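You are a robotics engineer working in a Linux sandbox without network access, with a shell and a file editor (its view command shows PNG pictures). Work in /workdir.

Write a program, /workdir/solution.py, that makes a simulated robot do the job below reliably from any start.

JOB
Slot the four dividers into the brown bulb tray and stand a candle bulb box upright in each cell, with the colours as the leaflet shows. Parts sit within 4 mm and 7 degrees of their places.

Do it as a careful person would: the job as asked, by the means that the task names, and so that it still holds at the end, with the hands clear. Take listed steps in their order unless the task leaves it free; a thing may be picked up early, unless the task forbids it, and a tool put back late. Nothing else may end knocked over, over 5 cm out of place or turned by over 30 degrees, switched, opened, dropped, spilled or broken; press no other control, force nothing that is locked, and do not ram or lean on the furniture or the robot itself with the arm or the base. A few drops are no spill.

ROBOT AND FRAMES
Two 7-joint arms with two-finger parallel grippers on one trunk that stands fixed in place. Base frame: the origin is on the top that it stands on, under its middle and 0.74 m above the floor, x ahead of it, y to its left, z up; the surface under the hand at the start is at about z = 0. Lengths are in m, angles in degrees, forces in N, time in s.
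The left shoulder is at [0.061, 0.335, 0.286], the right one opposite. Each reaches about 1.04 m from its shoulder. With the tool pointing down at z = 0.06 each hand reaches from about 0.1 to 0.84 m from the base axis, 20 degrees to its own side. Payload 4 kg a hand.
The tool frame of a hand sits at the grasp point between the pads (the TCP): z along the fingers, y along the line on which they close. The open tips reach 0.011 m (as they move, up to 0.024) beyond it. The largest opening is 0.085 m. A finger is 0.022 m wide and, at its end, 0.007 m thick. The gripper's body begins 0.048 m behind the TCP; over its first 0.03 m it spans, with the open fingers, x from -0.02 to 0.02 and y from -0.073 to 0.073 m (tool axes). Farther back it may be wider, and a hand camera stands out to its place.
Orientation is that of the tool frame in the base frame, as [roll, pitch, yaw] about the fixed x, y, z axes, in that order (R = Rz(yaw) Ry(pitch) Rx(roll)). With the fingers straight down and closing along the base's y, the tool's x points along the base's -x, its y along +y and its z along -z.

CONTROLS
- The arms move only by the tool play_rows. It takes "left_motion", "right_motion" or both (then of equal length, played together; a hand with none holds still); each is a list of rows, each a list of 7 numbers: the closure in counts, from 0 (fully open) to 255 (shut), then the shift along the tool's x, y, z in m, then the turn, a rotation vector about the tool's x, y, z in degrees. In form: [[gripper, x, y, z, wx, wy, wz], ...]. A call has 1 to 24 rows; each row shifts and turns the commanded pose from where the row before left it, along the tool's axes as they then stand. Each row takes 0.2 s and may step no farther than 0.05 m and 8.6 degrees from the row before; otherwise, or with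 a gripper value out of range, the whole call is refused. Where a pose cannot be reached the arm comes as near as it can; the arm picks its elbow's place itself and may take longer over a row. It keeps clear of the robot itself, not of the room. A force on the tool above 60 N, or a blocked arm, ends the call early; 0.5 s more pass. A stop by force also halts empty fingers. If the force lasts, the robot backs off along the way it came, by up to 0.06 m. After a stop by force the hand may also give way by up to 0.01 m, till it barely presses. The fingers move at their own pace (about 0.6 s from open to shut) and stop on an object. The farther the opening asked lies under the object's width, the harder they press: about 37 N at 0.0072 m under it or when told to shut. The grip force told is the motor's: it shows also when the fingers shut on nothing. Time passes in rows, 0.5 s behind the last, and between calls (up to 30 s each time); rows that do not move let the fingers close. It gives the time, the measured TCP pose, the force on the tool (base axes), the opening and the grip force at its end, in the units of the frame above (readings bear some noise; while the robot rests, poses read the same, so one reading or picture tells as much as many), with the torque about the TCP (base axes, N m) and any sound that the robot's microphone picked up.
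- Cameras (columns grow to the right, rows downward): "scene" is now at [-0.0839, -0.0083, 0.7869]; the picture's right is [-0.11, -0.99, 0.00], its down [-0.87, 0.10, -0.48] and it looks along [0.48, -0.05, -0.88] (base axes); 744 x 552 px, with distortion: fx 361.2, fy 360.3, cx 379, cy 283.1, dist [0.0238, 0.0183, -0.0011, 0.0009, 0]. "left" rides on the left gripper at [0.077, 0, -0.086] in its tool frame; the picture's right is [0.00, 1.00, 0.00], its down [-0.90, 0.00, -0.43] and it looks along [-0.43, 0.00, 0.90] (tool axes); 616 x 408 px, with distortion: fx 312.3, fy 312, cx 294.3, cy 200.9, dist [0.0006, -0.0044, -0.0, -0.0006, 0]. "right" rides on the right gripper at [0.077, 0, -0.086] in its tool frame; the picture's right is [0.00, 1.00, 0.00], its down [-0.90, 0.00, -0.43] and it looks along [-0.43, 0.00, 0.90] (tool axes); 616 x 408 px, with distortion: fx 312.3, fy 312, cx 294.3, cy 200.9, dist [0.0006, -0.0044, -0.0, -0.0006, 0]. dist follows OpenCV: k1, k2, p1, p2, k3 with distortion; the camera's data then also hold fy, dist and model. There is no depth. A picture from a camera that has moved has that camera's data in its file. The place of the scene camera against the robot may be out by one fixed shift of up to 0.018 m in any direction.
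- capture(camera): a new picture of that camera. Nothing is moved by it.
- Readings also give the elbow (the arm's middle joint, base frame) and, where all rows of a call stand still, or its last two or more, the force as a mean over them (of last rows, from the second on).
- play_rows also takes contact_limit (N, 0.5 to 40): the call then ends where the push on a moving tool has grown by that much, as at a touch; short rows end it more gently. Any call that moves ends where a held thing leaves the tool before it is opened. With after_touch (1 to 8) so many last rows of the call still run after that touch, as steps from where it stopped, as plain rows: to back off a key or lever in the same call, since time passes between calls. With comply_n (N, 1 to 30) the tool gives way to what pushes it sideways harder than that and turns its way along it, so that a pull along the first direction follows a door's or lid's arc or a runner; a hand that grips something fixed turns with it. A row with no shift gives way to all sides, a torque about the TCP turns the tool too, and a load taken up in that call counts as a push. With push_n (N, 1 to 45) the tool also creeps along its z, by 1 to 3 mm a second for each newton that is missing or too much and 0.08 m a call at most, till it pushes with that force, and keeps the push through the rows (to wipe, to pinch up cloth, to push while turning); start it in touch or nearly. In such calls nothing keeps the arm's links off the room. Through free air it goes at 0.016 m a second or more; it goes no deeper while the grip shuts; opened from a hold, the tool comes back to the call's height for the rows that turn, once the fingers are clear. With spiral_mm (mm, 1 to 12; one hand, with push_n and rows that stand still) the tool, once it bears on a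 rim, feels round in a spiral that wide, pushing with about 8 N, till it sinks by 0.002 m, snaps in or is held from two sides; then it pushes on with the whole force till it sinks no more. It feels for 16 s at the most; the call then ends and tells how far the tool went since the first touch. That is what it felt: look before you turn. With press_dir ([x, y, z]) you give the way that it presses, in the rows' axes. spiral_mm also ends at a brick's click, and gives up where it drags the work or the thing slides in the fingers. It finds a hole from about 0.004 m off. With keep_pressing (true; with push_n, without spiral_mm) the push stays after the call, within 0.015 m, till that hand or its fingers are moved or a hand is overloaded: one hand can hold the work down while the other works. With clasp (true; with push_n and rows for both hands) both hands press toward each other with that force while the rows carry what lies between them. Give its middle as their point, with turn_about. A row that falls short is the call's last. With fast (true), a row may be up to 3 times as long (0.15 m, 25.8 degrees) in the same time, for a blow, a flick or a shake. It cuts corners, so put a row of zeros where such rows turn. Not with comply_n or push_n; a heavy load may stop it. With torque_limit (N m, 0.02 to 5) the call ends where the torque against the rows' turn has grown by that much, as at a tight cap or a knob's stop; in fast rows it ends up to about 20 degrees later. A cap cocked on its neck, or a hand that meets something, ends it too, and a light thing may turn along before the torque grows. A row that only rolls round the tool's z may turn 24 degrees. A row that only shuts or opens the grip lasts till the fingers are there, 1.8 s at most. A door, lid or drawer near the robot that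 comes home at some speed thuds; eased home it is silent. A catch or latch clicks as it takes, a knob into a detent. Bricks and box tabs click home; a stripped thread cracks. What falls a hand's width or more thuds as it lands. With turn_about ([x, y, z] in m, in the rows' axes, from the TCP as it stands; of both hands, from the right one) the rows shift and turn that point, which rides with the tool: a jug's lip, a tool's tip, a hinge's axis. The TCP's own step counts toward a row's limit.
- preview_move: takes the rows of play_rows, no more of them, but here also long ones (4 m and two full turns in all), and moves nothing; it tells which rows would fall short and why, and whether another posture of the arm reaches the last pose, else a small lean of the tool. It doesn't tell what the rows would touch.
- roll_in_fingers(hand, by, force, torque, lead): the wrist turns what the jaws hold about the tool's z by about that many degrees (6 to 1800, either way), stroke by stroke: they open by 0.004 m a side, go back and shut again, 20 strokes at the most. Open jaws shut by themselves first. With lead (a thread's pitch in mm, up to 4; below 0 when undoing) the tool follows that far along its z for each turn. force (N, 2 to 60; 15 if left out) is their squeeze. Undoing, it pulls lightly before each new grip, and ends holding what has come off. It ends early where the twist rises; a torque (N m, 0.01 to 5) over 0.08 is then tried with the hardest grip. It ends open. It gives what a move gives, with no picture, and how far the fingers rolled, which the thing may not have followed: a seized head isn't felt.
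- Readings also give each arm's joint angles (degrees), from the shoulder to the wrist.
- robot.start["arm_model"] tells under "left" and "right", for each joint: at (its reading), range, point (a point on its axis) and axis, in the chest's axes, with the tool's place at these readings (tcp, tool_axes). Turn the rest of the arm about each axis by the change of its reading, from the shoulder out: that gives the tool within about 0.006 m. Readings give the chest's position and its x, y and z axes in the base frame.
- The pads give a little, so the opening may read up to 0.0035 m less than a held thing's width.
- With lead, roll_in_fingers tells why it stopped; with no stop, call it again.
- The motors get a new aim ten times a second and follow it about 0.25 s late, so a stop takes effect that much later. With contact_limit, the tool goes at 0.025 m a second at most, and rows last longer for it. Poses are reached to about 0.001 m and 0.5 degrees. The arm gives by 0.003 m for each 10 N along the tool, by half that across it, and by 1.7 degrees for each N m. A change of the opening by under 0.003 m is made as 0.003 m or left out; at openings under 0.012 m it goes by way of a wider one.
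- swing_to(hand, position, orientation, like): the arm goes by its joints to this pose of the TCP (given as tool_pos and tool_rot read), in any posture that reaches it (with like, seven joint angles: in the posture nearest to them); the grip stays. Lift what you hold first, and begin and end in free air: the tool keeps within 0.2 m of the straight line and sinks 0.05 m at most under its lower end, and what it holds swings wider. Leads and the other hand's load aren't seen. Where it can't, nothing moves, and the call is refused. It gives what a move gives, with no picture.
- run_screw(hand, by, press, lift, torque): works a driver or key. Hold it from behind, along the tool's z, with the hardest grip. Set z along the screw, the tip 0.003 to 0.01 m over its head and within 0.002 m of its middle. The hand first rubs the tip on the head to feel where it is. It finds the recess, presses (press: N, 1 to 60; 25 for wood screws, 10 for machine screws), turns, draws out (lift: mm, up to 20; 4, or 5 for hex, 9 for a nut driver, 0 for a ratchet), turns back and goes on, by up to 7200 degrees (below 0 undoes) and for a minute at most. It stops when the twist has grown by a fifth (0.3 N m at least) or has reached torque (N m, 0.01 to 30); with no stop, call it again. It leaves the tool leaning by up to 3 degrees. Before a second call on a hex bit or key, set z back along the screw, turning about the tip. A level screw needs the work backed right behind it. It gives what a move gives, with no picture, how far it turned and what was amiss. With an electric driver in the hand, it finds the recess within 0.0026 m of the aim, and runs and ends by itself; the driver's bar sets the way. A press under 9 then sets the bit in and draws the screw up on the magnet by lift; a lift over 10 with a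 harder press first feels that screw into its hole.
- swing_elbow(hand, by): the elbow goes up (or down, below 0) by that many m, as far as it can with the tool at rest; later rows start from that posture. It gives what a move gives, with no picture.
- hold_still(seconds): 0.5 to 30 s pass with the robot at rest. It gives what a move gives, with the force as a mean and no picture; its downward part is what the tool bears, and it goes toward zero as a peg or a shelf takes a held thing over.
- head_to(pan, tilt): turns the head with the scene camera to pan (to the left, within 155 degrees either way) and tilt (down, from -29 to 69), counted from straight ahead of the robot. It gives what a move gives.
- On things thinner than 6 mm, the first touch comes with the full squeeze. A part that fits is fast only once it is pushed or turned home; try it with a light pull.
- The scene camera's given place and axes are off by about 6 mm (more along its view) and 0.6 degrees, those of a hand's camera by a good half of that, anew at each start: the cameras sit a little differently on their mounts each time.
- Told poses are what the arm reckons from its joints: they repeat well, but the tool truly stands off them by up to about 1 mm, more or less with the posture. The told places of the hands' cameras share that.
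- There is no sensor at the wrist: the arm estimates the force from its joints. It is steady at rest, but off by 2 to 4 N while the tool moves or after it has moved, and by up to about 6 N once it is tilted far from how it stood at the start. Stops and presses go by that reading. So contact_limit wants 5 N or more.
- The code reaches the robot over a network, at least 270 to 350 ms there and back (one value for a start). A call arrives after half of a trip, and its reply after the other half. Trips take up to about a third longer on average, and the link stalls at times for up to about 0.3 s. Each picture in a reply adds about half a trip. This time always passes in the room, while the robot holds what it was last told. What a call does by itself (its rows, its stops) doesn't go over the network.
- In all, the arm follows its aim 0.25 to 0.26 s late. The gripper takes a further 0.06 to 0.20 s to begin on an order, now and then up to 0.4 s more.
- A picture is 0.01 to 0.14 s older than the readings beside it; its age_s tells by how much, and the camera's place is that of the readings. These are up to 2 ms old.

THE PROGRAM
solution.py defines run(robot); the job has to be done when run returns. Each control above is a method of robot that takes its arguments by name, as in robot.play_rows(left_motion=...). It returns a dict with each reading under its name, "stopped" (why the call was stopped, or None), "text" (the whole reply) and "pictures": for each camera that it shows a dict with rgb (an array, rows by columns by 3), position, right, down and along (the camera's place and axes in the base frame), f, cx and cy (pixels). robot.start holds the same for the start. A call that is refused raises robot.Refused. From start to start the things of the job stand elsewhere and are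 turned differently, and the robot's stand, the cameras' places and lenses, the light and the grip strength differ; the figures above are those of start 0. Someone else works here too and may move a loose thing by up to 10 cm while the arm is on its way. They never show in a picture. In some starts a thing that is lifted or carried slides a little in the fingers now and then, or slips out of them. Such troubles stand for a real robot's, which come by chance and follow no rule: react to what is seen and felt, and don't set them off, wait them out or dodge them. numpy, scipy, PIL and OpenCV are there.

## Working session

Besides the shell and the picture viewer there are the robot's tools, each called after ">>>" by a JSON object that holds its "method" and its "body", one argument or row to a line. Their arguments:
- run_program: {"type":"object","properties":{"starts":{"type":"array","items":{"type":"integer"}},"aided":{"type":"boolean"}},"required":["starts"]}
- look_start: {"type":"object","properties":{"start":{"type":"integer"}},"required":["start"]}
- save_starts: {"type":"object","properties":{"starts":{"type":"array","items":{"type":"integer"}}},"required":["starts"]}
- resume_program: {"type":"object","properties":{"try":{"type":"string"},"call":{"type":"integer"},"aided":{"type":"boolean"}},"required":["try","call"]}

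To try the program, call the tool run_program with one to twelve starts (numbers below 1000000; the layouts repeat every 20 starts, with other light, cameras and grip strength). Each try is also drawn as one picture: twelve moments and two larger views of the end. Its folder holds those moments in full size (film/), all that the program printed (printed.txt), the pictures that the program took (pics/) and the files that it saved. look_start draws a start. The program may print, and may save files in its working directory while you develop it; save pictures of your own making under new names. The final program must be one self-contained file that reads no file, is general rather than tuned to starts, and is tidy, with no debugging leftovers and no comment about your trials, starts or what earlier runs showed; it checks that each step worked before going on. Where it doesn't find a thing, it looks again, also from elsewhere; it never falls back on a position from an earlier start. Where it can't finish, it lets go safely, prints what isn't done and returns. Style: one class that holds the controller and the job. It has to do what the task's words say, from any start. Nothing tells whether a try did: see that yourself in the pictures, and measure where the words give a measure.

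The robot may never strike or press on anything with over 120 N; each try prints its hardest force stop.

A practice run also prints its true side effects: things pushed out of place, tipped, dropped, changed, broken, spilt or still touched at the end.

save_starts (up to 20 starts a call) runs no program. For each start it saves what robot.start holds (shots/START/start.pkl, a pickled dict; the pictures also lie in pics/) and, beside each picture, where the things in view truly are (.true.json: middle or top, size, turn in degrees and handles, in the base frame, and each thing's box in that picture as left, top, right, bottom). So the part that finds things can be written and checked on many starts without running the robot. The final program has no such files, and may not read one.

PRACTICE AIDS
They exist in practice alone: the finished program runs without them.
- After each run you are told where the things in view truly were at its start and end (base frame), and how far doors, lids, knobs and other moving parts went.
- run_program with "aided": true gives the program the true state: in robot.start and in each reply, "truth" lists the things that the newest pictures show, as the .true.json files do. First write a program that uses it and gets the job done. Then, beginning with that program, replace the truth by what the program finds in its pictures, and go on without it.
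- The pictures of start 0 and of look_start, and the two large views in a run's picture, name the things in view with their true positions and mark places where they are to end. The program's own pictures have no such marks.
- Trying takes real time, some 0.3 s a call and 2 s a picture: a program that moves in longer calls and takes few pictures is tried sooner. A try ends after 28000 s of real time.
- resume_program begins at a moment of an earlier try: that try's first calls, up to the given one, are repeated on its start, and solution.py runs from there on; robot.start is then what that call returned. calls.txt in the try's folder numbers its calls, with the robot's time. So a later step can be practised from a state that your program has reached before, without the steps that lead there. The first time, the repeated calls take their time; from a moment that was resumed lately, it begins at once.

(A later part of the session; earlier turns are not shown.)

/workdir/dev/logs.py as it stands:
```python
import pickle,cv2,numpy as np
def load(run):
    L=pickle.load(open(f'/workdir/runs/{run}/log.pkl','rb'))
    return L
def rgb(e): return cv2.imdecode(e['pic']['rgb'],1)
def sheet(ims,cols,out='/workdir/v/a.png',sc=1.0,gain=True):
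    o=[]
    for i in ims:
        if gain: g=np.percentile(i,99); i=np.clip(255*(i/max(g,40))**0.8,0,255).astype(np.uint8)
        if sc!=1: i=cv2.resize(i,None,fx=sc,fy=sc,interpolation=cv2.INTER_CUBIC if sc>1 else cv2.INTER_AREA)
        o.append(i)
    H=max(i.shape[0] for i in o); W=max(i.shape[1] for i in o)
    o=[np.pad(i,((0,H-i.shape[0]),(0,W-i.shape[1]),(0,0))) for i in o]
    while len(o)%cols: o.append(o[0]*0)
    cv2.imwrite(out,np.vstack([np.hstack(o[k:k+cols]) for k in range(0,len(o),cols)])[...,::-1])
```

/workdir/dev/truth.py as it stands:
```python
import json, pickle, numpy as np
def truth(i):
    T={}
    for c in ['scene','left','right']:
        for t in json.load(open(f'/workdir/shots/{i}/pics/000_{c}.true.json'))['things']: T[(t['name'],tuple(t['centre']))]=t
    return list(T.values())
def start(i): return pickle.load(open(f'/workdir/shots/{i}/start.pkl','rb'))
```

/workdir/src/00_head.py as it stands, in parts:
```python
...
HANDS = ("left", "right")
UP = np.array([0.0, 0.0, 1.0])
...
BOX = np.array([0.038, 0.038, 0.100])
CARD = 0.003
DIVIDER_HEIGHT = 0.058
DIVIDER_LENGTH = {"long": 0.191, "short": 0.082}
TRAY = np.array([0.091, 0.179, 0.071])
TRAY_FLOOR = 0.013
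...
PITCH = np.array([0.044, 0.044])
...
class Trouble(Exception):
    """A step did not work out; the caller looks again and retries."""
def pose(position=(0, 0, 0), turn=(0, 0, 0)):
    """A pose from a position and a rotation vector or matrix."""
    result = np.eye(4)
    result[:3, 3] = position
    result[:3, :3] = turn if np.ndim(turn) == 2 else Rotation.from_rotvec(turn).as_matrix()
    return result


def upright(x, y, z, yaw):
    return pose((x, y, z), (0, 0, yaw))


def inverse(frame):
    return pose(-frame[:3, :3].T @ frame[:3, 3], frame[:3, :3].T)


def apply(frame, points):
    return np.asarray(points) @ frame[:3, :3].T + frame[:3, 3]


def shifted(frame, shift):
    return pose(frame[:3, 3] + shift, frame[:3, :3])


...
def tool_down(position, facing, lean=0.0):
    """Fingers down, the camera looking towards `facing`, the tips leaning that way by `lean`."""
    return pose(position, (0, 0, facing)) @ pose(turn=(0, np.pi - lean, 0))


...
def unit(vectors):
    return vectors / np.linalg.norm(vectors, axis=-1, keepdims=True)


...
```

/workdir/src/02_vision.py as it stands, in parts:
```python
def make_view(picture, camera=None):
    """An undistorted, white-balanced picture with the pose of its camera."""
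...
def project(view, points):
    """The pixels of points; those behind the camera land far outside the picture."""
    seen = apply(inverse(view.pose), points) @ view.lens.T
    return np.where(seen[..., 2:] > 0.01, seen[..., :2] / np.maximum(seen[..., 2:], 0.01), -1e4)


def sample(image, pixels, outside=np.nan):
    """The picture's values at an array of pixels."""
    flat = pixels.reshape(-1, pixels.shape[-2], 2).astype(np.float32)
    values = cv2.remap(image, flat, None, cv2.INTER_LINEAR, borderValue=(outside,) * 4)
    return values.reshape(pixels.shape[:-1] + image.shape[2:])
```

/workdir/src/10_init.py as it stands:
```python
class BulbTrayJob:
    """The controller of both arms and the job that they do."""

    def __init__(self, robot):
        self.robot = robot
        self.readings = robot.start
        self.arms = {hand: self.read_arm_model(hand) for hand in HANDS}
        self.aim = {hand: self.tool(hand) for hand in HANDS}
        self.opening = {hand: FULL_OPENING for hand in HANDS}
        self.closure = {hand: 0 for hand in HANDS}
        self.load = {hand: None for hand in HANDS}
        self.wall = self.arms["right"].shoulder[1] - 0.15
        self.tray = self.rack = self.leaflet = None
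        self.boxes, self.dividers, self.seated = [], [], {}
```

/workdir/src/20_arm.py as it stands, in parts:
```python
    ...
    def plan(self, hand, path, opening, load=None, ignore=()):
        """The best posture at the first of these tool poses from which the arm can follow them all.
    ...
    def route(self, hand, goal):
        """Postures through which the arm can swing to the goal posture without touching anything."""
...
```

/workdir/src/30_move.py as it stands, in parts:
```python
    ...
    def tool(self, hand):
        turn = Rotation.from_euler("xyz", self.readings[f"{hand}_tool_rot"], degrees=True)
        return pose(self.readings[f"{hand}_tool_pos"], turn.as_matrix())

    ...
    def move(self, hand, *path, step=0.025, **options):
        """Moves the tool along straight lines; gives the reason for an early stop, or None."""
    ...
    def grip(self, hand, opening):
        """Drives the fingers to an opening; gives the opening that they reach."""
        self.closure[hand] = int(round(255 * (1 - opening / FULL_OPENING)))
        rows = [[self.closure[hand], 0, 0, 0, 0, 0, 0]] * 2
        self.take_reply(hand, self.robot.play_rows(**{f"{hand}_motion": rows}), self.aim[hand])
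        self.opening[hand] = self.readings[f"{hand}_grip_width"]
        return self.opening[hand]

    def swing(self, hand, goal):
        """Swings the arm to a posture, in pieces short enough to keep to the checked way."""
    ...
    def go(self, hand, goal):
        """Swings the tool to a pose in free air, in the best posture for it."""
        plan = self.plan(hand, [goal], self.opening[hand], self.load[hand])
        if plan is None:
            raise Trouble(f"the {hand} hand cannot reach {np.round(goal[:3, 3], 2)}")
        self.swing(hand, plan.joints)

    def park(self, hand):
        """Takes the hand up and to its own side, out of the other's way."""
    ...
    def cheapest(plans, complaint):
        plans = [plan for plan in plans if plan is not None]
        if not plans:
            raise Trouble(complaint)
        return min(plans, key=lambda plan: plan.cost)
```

View /workdir/v/a.png

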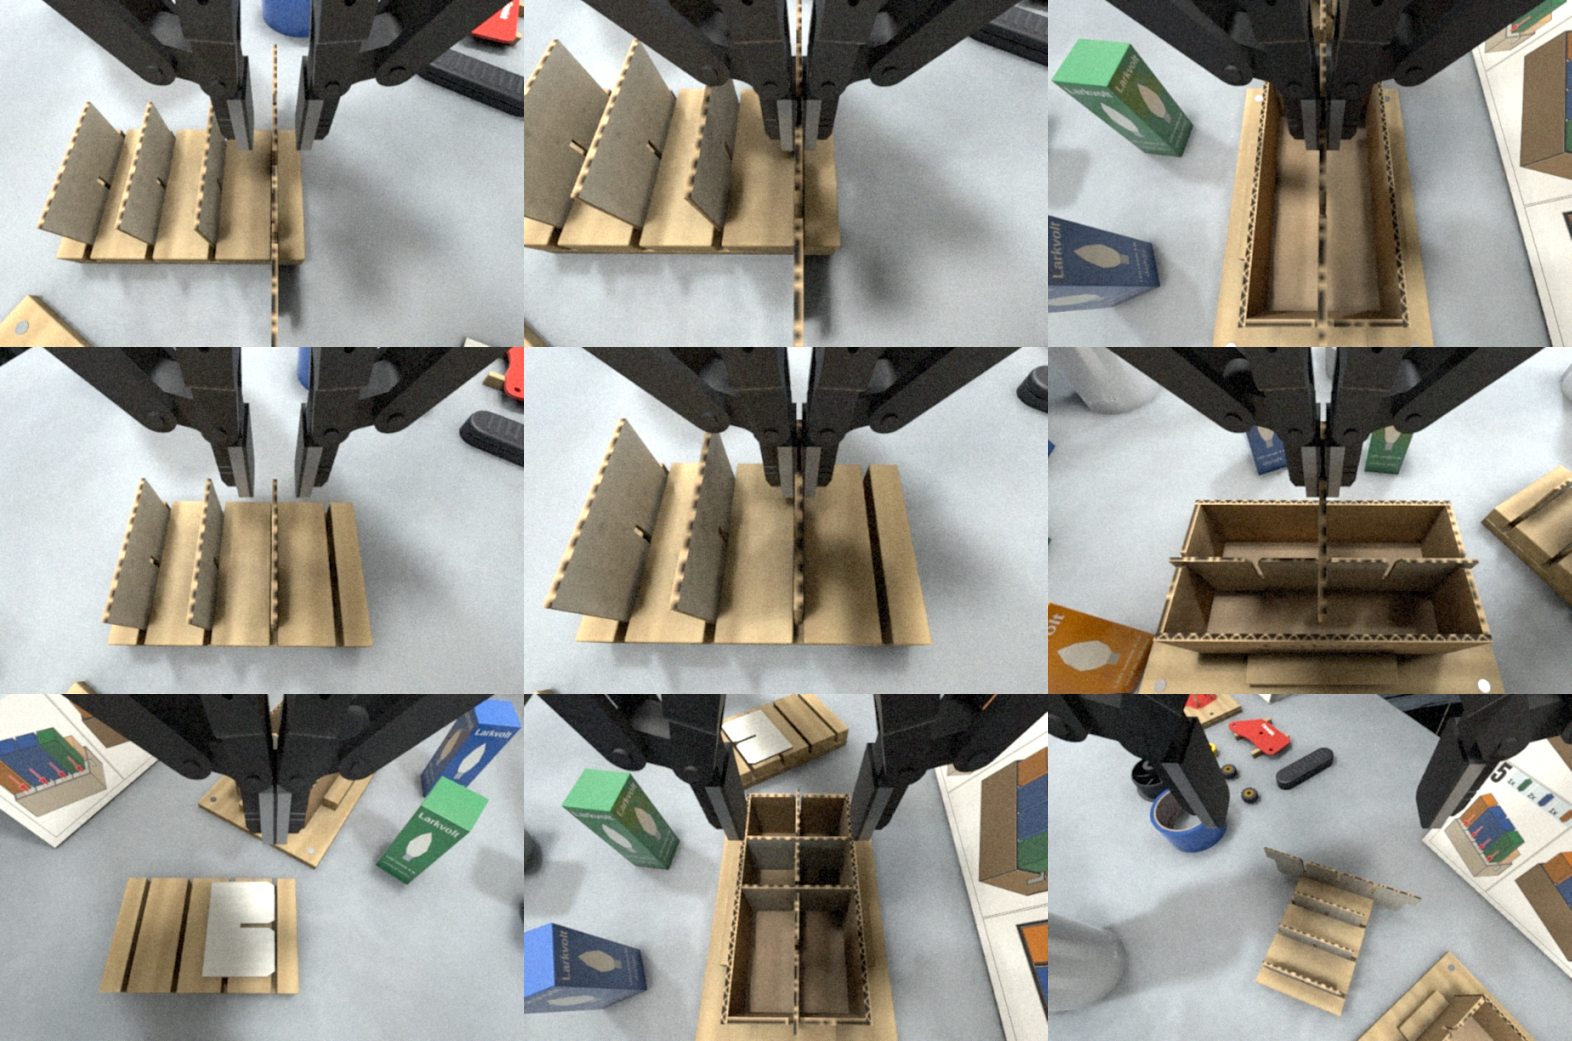

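```bash
cd /workdir; cat > dev/s1.py <<'E'
exec(open('dev/off.py').read())
import logs
def band(v,A,B,half=0.008,res=0.00015):
    A,B=np.array(A),np.array(B); d=unit(B-A); n=np.cross(UP,d)
    u=np.arange(0,np.linalg.norm(B-A),res); w=np.arange(-half,half,res)
    return sample(v.image,project(v,A+u[None,:,None]*d+w[:,None,None]*n),0)
def period(b,res=0.00015):
    g=b.mean(2); g=g-ndimage.gaussian_filter1d(g,60,axis=1); F=(np.abs(np.fft.rfft(g*np.hanning(g.shape[1]),16384))**2).sum(0); f=np.fft.rfftfreq(16384,res); F[f<70]=0
    return round(1000/f[F.argmax()],2)
L=logs.load('008_start6'); ims=[]
def V(k): return make_view(dict(L[k]['pic'],rgb=logs.rgb(L[k])))
x,y,z=0.34,-0.055,0.071
for k,A,B in [(3,(x-.044,y-.1,z),(x-.044,y+.1,z)),(3,(x+.044,y-.1,z),(x+.044,y+.1,z)),(4,(x-.055,y+.088,z),(x+.055,y+.088,z)),(6,(x-.055,y-.088,z),(x+.055,y-.088,z)),(34,(x,y-.1,z),(x,y+.1,z)),(54,(x-.055,y,z),(x+.055,y,z))]:
    b=band(V(k),A,B); print(k,L[k]['tag'],period(b)); ims.append(b)
for k,c,l in [(21,(0.362,0.216),0.1),(30,(0.328,0.195),0.05),(29,(0.328,0.195),0.05)]:
    d=np.array([np.cos(np.radians(-58)),np.sin(np.radians(-58)),0]); C=np.r_[c,0.068]; b=band(V(k),C-l*d,C+l*d); print(k,period(b)); ims.append(b)
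logs.sheet([np.clip(i*200,0,255).astype(np.uint8) for i in ims],1)
E
python3 dev/s1.py
```

```text
3 cal 7.63
3 cal 7.66
4 cal 6.83
6 cal 14.21
34 above 7.88
54 dividers 7.78
21 7.23
30 7.75
29 7.73
```

View /workdir/v/a.png

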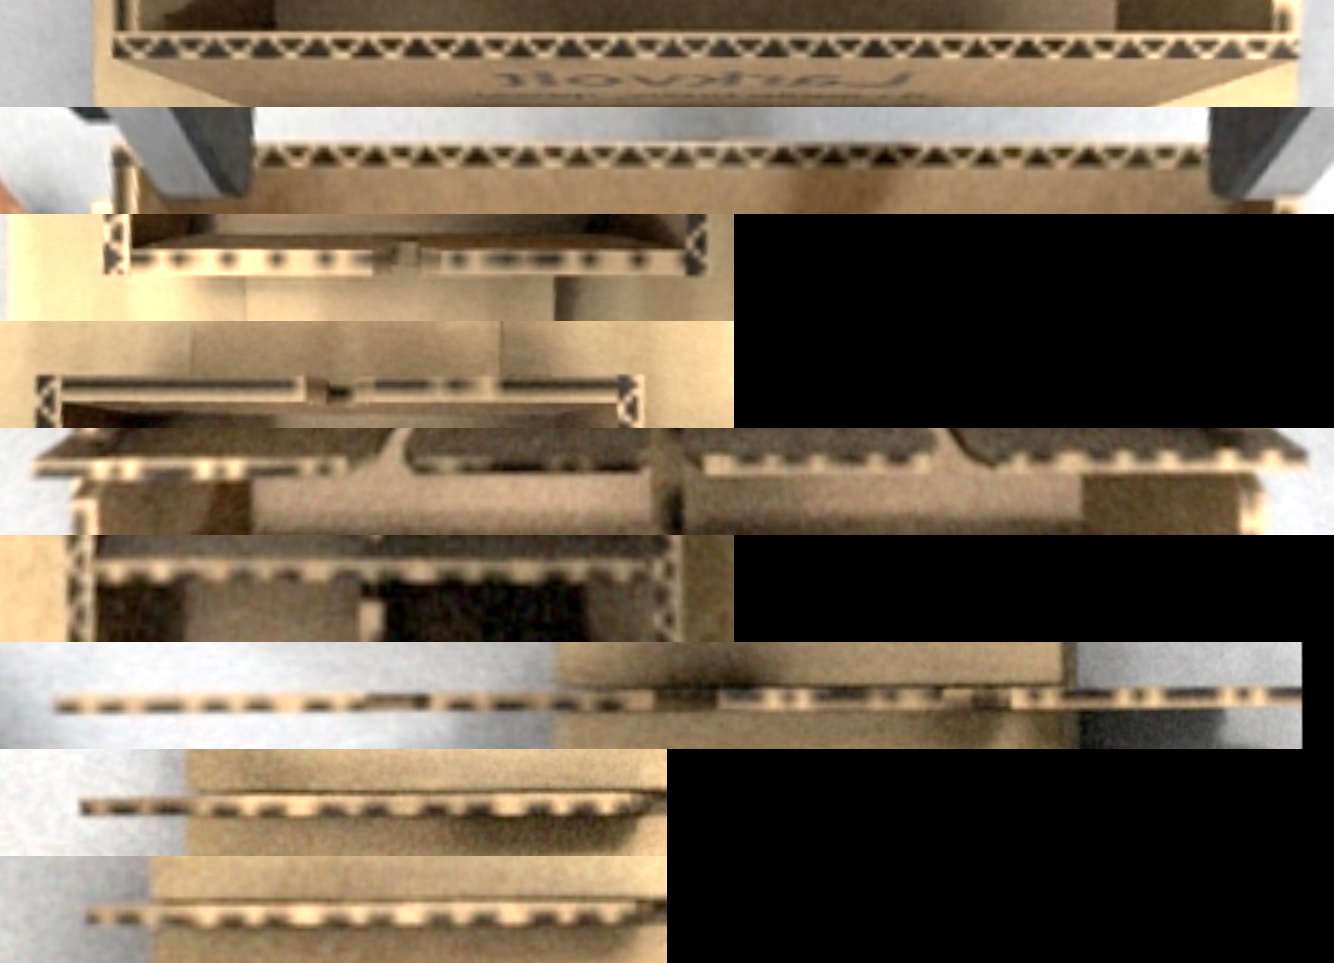

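```bash
cd /workdir; cat > dev/aided4.py <<'E'

import pickle, time
class Aided(BulbTrayJob):
    log=[]; fallen=set(); under=0.0035; ready=0
    def snap(s,cam,tag):
        r=s.robot.capture(camera=cam); s.truth=r['truth']
        p=dict(r['pictures'][cam]); p['rgb']=cv2.imencode('.png',p['rgb'])[1]
        s.log.append(dict(tag=tag,cam=cam,pic=p,truth=r['truth'],read={k:v for k,v in s.readings.items() if k not in('pictures','truth')}))
        s.update(r['truth']); return r['truth']
    def update(s,T):
        for t in T:
            c,y=np.array(t['centre']),np.radians(t['yaw']); n=t['name']
            for key,name,P in (('leaflet','tray leaflet',upright(c[0],c[1],0,y+np.pi/2)@pose((-0.0965,0,0))),('tray','brown bulb tray',upright(c[0],c[1],0,y+np.pi/2)),('rack','rack',upright(c[0],c[1],0,y))):
                if name in n:
                    if getattr(s,key) is not None and np.linalg.norm(getattr(s,key)[:3,3]-P[:3,3])>0.005: print('MOVED',t,s.readings['clock'])
                    setattr(s,key,P)
        s.wall=s.tray[1,3]-0.595
        for t in T:
            c,y=np.array(t['centre']),np.radians(t['yaw']); n=t['name']
            if ('box' in n or ' divider' in n) and np.abs(apply(inverse(s.tray),c)[:2]/TRAY[:2]).max()>0.5:
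                L=s.boxes if 'box' in n else s.dividers; kind=n.split()[0]
                if any(s.load[h] is not None and np.linalg.norm((s.tool(h)@s.load[h].in_hand)[:3,3]-c)<0.02 for h in HANDS): continue
                if t['tilt']>20 or c[2]>0.052:
                    if tuple(c) not in s.fallen: print('FALLEN',t); s.fallen.add(tuple(c))
                    continue
                m=[b for b in L if b.kind==kind and np.linalg.norm(b.pose[:3,3]-c)<0.015]
                if m:
                    if np.linalg.norm(m[0].pose[:3,3]-c)>0.004: print('SHIFTED',t)
                    m[0].pose=upright(*c,y)
                else:
                    if s.ready: print('NEW',t,s.readings['clock'])
                    L.append(Record(kind=kind,pose=upright(*c,y),size=BOX if 'box' in n else np.array([DIVIDER_LENGTH[kind],CARD,DIVIDER_HEIGHT])))
    def held(s,h,tag):
        T=s.snap(h,tag); tool=s.tool(h); ld=s.load[h]
        exp=(tool@ld.in_hand)[:3,3]
        t=min([t for t in T if t['name'].startswith(ld.kind)],key=lambda t:np.linalg.norm(np.array(t['centre'])-exp),default=None)
        if t is None: return
        e=np.array(t['centre'])-exp
        if np.abs(e).max()>0.0016 or t['tilt']>1:
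            print('    SLIDE',(tool[:3,:3].T@e*1000).round(1),t['tilt'],s.readings['clock']); ld.in_hand=inverse(tool)@shifted(tool@ld.in_hand,e*[0,0,1])
    def heard(s): return [l for l in s.readings['text'].split('\n') if 'heard' in l],s.readings['clock']
    def must(s,r):
        if r: raise Trouble(r)
    def pick(s,h,thing,grasps,opening,box):
        L=s.boxes if box else s.dividers
        s.grip(h,opening); plans=[]
        for g,extra in grasps:
            if plans and extra>min(p.cost for p in plans): break
            G=thing.pose@g
            for d in ([0,0,0.1],-0.09*G[:3,2]+[0,0,0.04]):
                p=s.plan(h,[shifted(G,d),G],opening,ignore=[thing])
                if p and s.route(h,p.joints) is not None: p.cost+=extra; p.g=g; plans.append(p); break
        if not plans: L[:]=[x for x in L if x is not thing]
        p=s.cheapest(plans,'no grasp'); s.swing(h,p.joints)
        for tag in ('hover','near'):
            T=s.snap(h,tag+' '+thing.kind)
            if not any(t['name'].startswith(thing.kind) and np.linalg.norm(np.array(t['centre'])-thing.pose[:3,3])<0.015 for t in T):
                L[:]=[x for x in L if x is not thing]; s.move(h,p.path[0]); raise Trouble('gone at '+tag)
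            G=thing.pose@p.g
            s.must(s.move(h,shifted(G,0.45*(p.path[0][:3,3]-p.path[1][:3,3])) if tag=='hover' else G,step=0.015))
        if box:
            for _ in range(4):
                s.grip(h,0.0372-s.under); F=s.readings[h+'_grasp_force']
                if 9.5<=F<=14: break
                s.under=min(s.under*11.5/max(F,1),s.under+0.002); s.grip(h,0.044)
        else: s.grip(h,0)
        thing.in_hand=inverse(s.tool(h))@thing.pose; thing.in_hand[1,3]=0
        L[:]=[x for x in L if x is not thing]; s.load[h]=thing
        s.must(s.move(h,shifted(s.aim[h],[0,0,0.01]),shifted(p.path[0],[0,0,0.025])))
        return p
    def put(s,h,targets,stop,opening,ignore,sides=None):
        ld=s.load[h]; plans=[]
        for T in targets:
            G=T@inverse(ld.in_hand); p=s.plan(h,[shifted(G,[0,0,0.115]),shifted(G,[0,0,stop])],s.opening[h],ignore=ignore)
            if p: p.T=T; plans.append(p)
        p=s.cheapest(plans,'no place'); s.swing(h,p.joints); s.held(h,'carried'); G=p.T@inverse(ld.in_hand)
        if sides is not None:
            sd=np.round(p.T[:3,:3].T@np.r_[sides,0]); corner=(sd-UP)*BOX/2; tilt=np.cross(UP,sd*0.005/BOX)
            P=[p.T@pose(corner-sd*i+UP*(0.058-d),tilt*sh)@pose(-corner)@inverse(ld.in_hand) for i,d,sh in ((0,-0.052,0),(0,-0.036,0),(0.0025,-0.008,1),(0.0025,0.002,1),(-0.0012,0.0045,1),(-0.0002,0.013,1),(0,0.025,0))]
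            s.must(s.move(h,*P[:3],contact_limit=7,step=0.005))
            s.must(s.move(h,*P[3:],step=0.002,contact_limit=10))
        r=s.move(h,shifted(G,[0,0,stop]),contact_limit=7,step=0.01); d=(s.tool(h)[:3,3]-G[:3,3])
        if d[2]>stop+0.01: raise Trouble('blocked %s %s'%(d,r))
        s.grip(h,opening); s.load[h]=None; ld.pose=p.T
        s.must(s.move(h,shifted(s.aim[h],[0,0,0.07])))
    def trouble(s,h,e):
        print('TROUBLE',str(e)[:110],s.heard(),s.tool(h)[:3,3].round(3)); s.snap(h,'trouble')
        if s.load[h] and 'left the tool' not in str(e): return True
        lost=s.load[h]; s.load[h]=None; s.grip(h,0.085); s.move(h,shifted(s.aim[h],[0,0,0.03])); at=s.tool(h)[:3,3]
        if lost:
            for f in (0,1.57,3.14):
                try: s.go(h,tool_down((at[0],at[1],0.24),f)); s.snap(h,'fallen')
                except Trouble as e: pass
        s.park(h); s.snap('scene','trouble'); return bool(lost and lost.size is BOX)
    def job(s):
        s.update(s.robot.start['truth'])
        for h in HANDS:
            t=s.tool(h); s.move(h,shifted(t,[0,0,max(0.01,0.37-t[2,3])]))
        for h in HANDS: s.park(h)
        s.readings=s.robot.head_to(pan=-10,tilt=66); s.snap('scene','scene')
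        h='right'
        for T in [tool_down((0.33,-0.3,0.36),-1.57),tool_down((0.3,-0.33,0.36),-2.6),tool_down((0.28,-0.1,0.36),3.14)]:
            if len(s.boxes)<8:
                try: s.go(h,T); s.snap(h,'survey')
                except Trouble as e: print(e)
        s.park(h); h='left'
        if len(s.dividers)<4: s.go(h,tool_down((0.33,s.tray[1,3]+0.22,0.3),3.14)); s.snap(h,'rack')
        s.ready=1
        for kind,y in (('long',0),('short',0),('short',1),('short',-1)):
          for att in range(3):
            try:
                d=[d for d in s.dividers if d.kind==kind]; print(kind,end=' ')
                if not d: break
                d=max(d,key=lambda d:d.pose[0,3])
                gs=[(tool_down((sx*(0.022 if kind=='short' else 0),0,0.029-0.005),f,np.radians(l))@pose((0,0,0.017-0.0255)),abs(l)/10) for l in (0,15,-15,25,-25,35,-35) for f,sx in ((0,1),(np.pi,-1))]
                s.pick(h,d,gs,0.02,0)
                Ts=[s.tray@upright(0,y*PITCH[1],TRAY_FLOOR+0.029,a+(np.pi/2 if kind=='long' else 0)) for a in (0,np.pi)]
                s.put(h,Ts,-0.003,0.014,['tray']); break
            except Trouble as e:
                if s.trouble(h,e): return
        s.park(h); h='right'
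        col=[['orange','blue','blue','green'],['green','blue','blue','orange']]
        for r,c in [(0,0),(0,1),(0,2),(0,3),(1,0),(1,2),(1,1),(1,3)]:
          for att in range(4):
            try:
                if not [b for b in s.boxes if b.kind==col[r][c]]: print('NO BOX',r,c); break
                b=max([b for b in s.boxes if b.kind==col[r][c]],key=lambda b:min(0.3,np.linalg.norm(b.pose[:2,3]-[0.06,-0.33]))); print(r,c,end=', ')
                drop=r==1 and c in(1,3); depth=0.018 if drop else 0.028
                gs=[(tool_down((0,0,0.05-depth+0.012),k*np.pi/2,np.radians(l))@pose((0,0,-0.0118)),abs(l)/10+3*(l!=0)) for l in (0,12,24,32,40,-40) for k in range(4)]
                p=s.pick(h,b,gs,0.056,1)
                if abs(p.g[2,2])<0.99:
                    spots=[np.array([x,y]) for x in np.arange(0.2,0.45,0.03) for y in np.arange(-0.35,-0.05,0.03) if np.hypot(x-0.06,y+0.33)>0.27 and abs(y-s.tray[1,3])>0.17]
                    sp=max(spots,key=lambda q:min([0.12]+[np.linalg.norm(q-o.pose[:2,3]) for o in s.boxes]))
                    s.put(h,[upright(*sp,0.05,k*np.pi/4) for k in range(8)],-0.002,0.056,[]); s.boxes.append(b); continue
                Ts=[s.tray@upright((0.5-r)*PITCH[0],(c-1.5)*PITCH[1],TRAY_FLOOR+0.05,k*np.pi/2) for k in range(4)]
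                Ts=[T for T in Ts if (abs((T@inverse(b.in_hand))[0,1])>0.7)==(r==0)]
                s.put(h,Ts,depth+0.002 if drop else -0.003,0.046,['tray']+list(s.seated.values()),(1-2*r,-1 if c==0 else 1)); s.seated[r,c]=b; break
            except Trouble as e:
                if s.trouble(h,e): return
        s.go(h,s.tray@tool_down((0,0,0.22),0,0)); s.snap(h,'final'); s.park(h); s.snap('scene','final'); print('END')
def run(robot):
    import io,contextlib
    j=Aided(robot); t=time.time()
    try: j.job()
    finally: pickle.dump(j.log,open('log.pkl','wb'))
E
cat src/00_head.py src/10_init.py src/20_arm.py src/30_move.py dev/aided4.py > solution.py; python3 -c "import ast;ast.parse(open('solution.py').read())"
```

```text
(no output)
```

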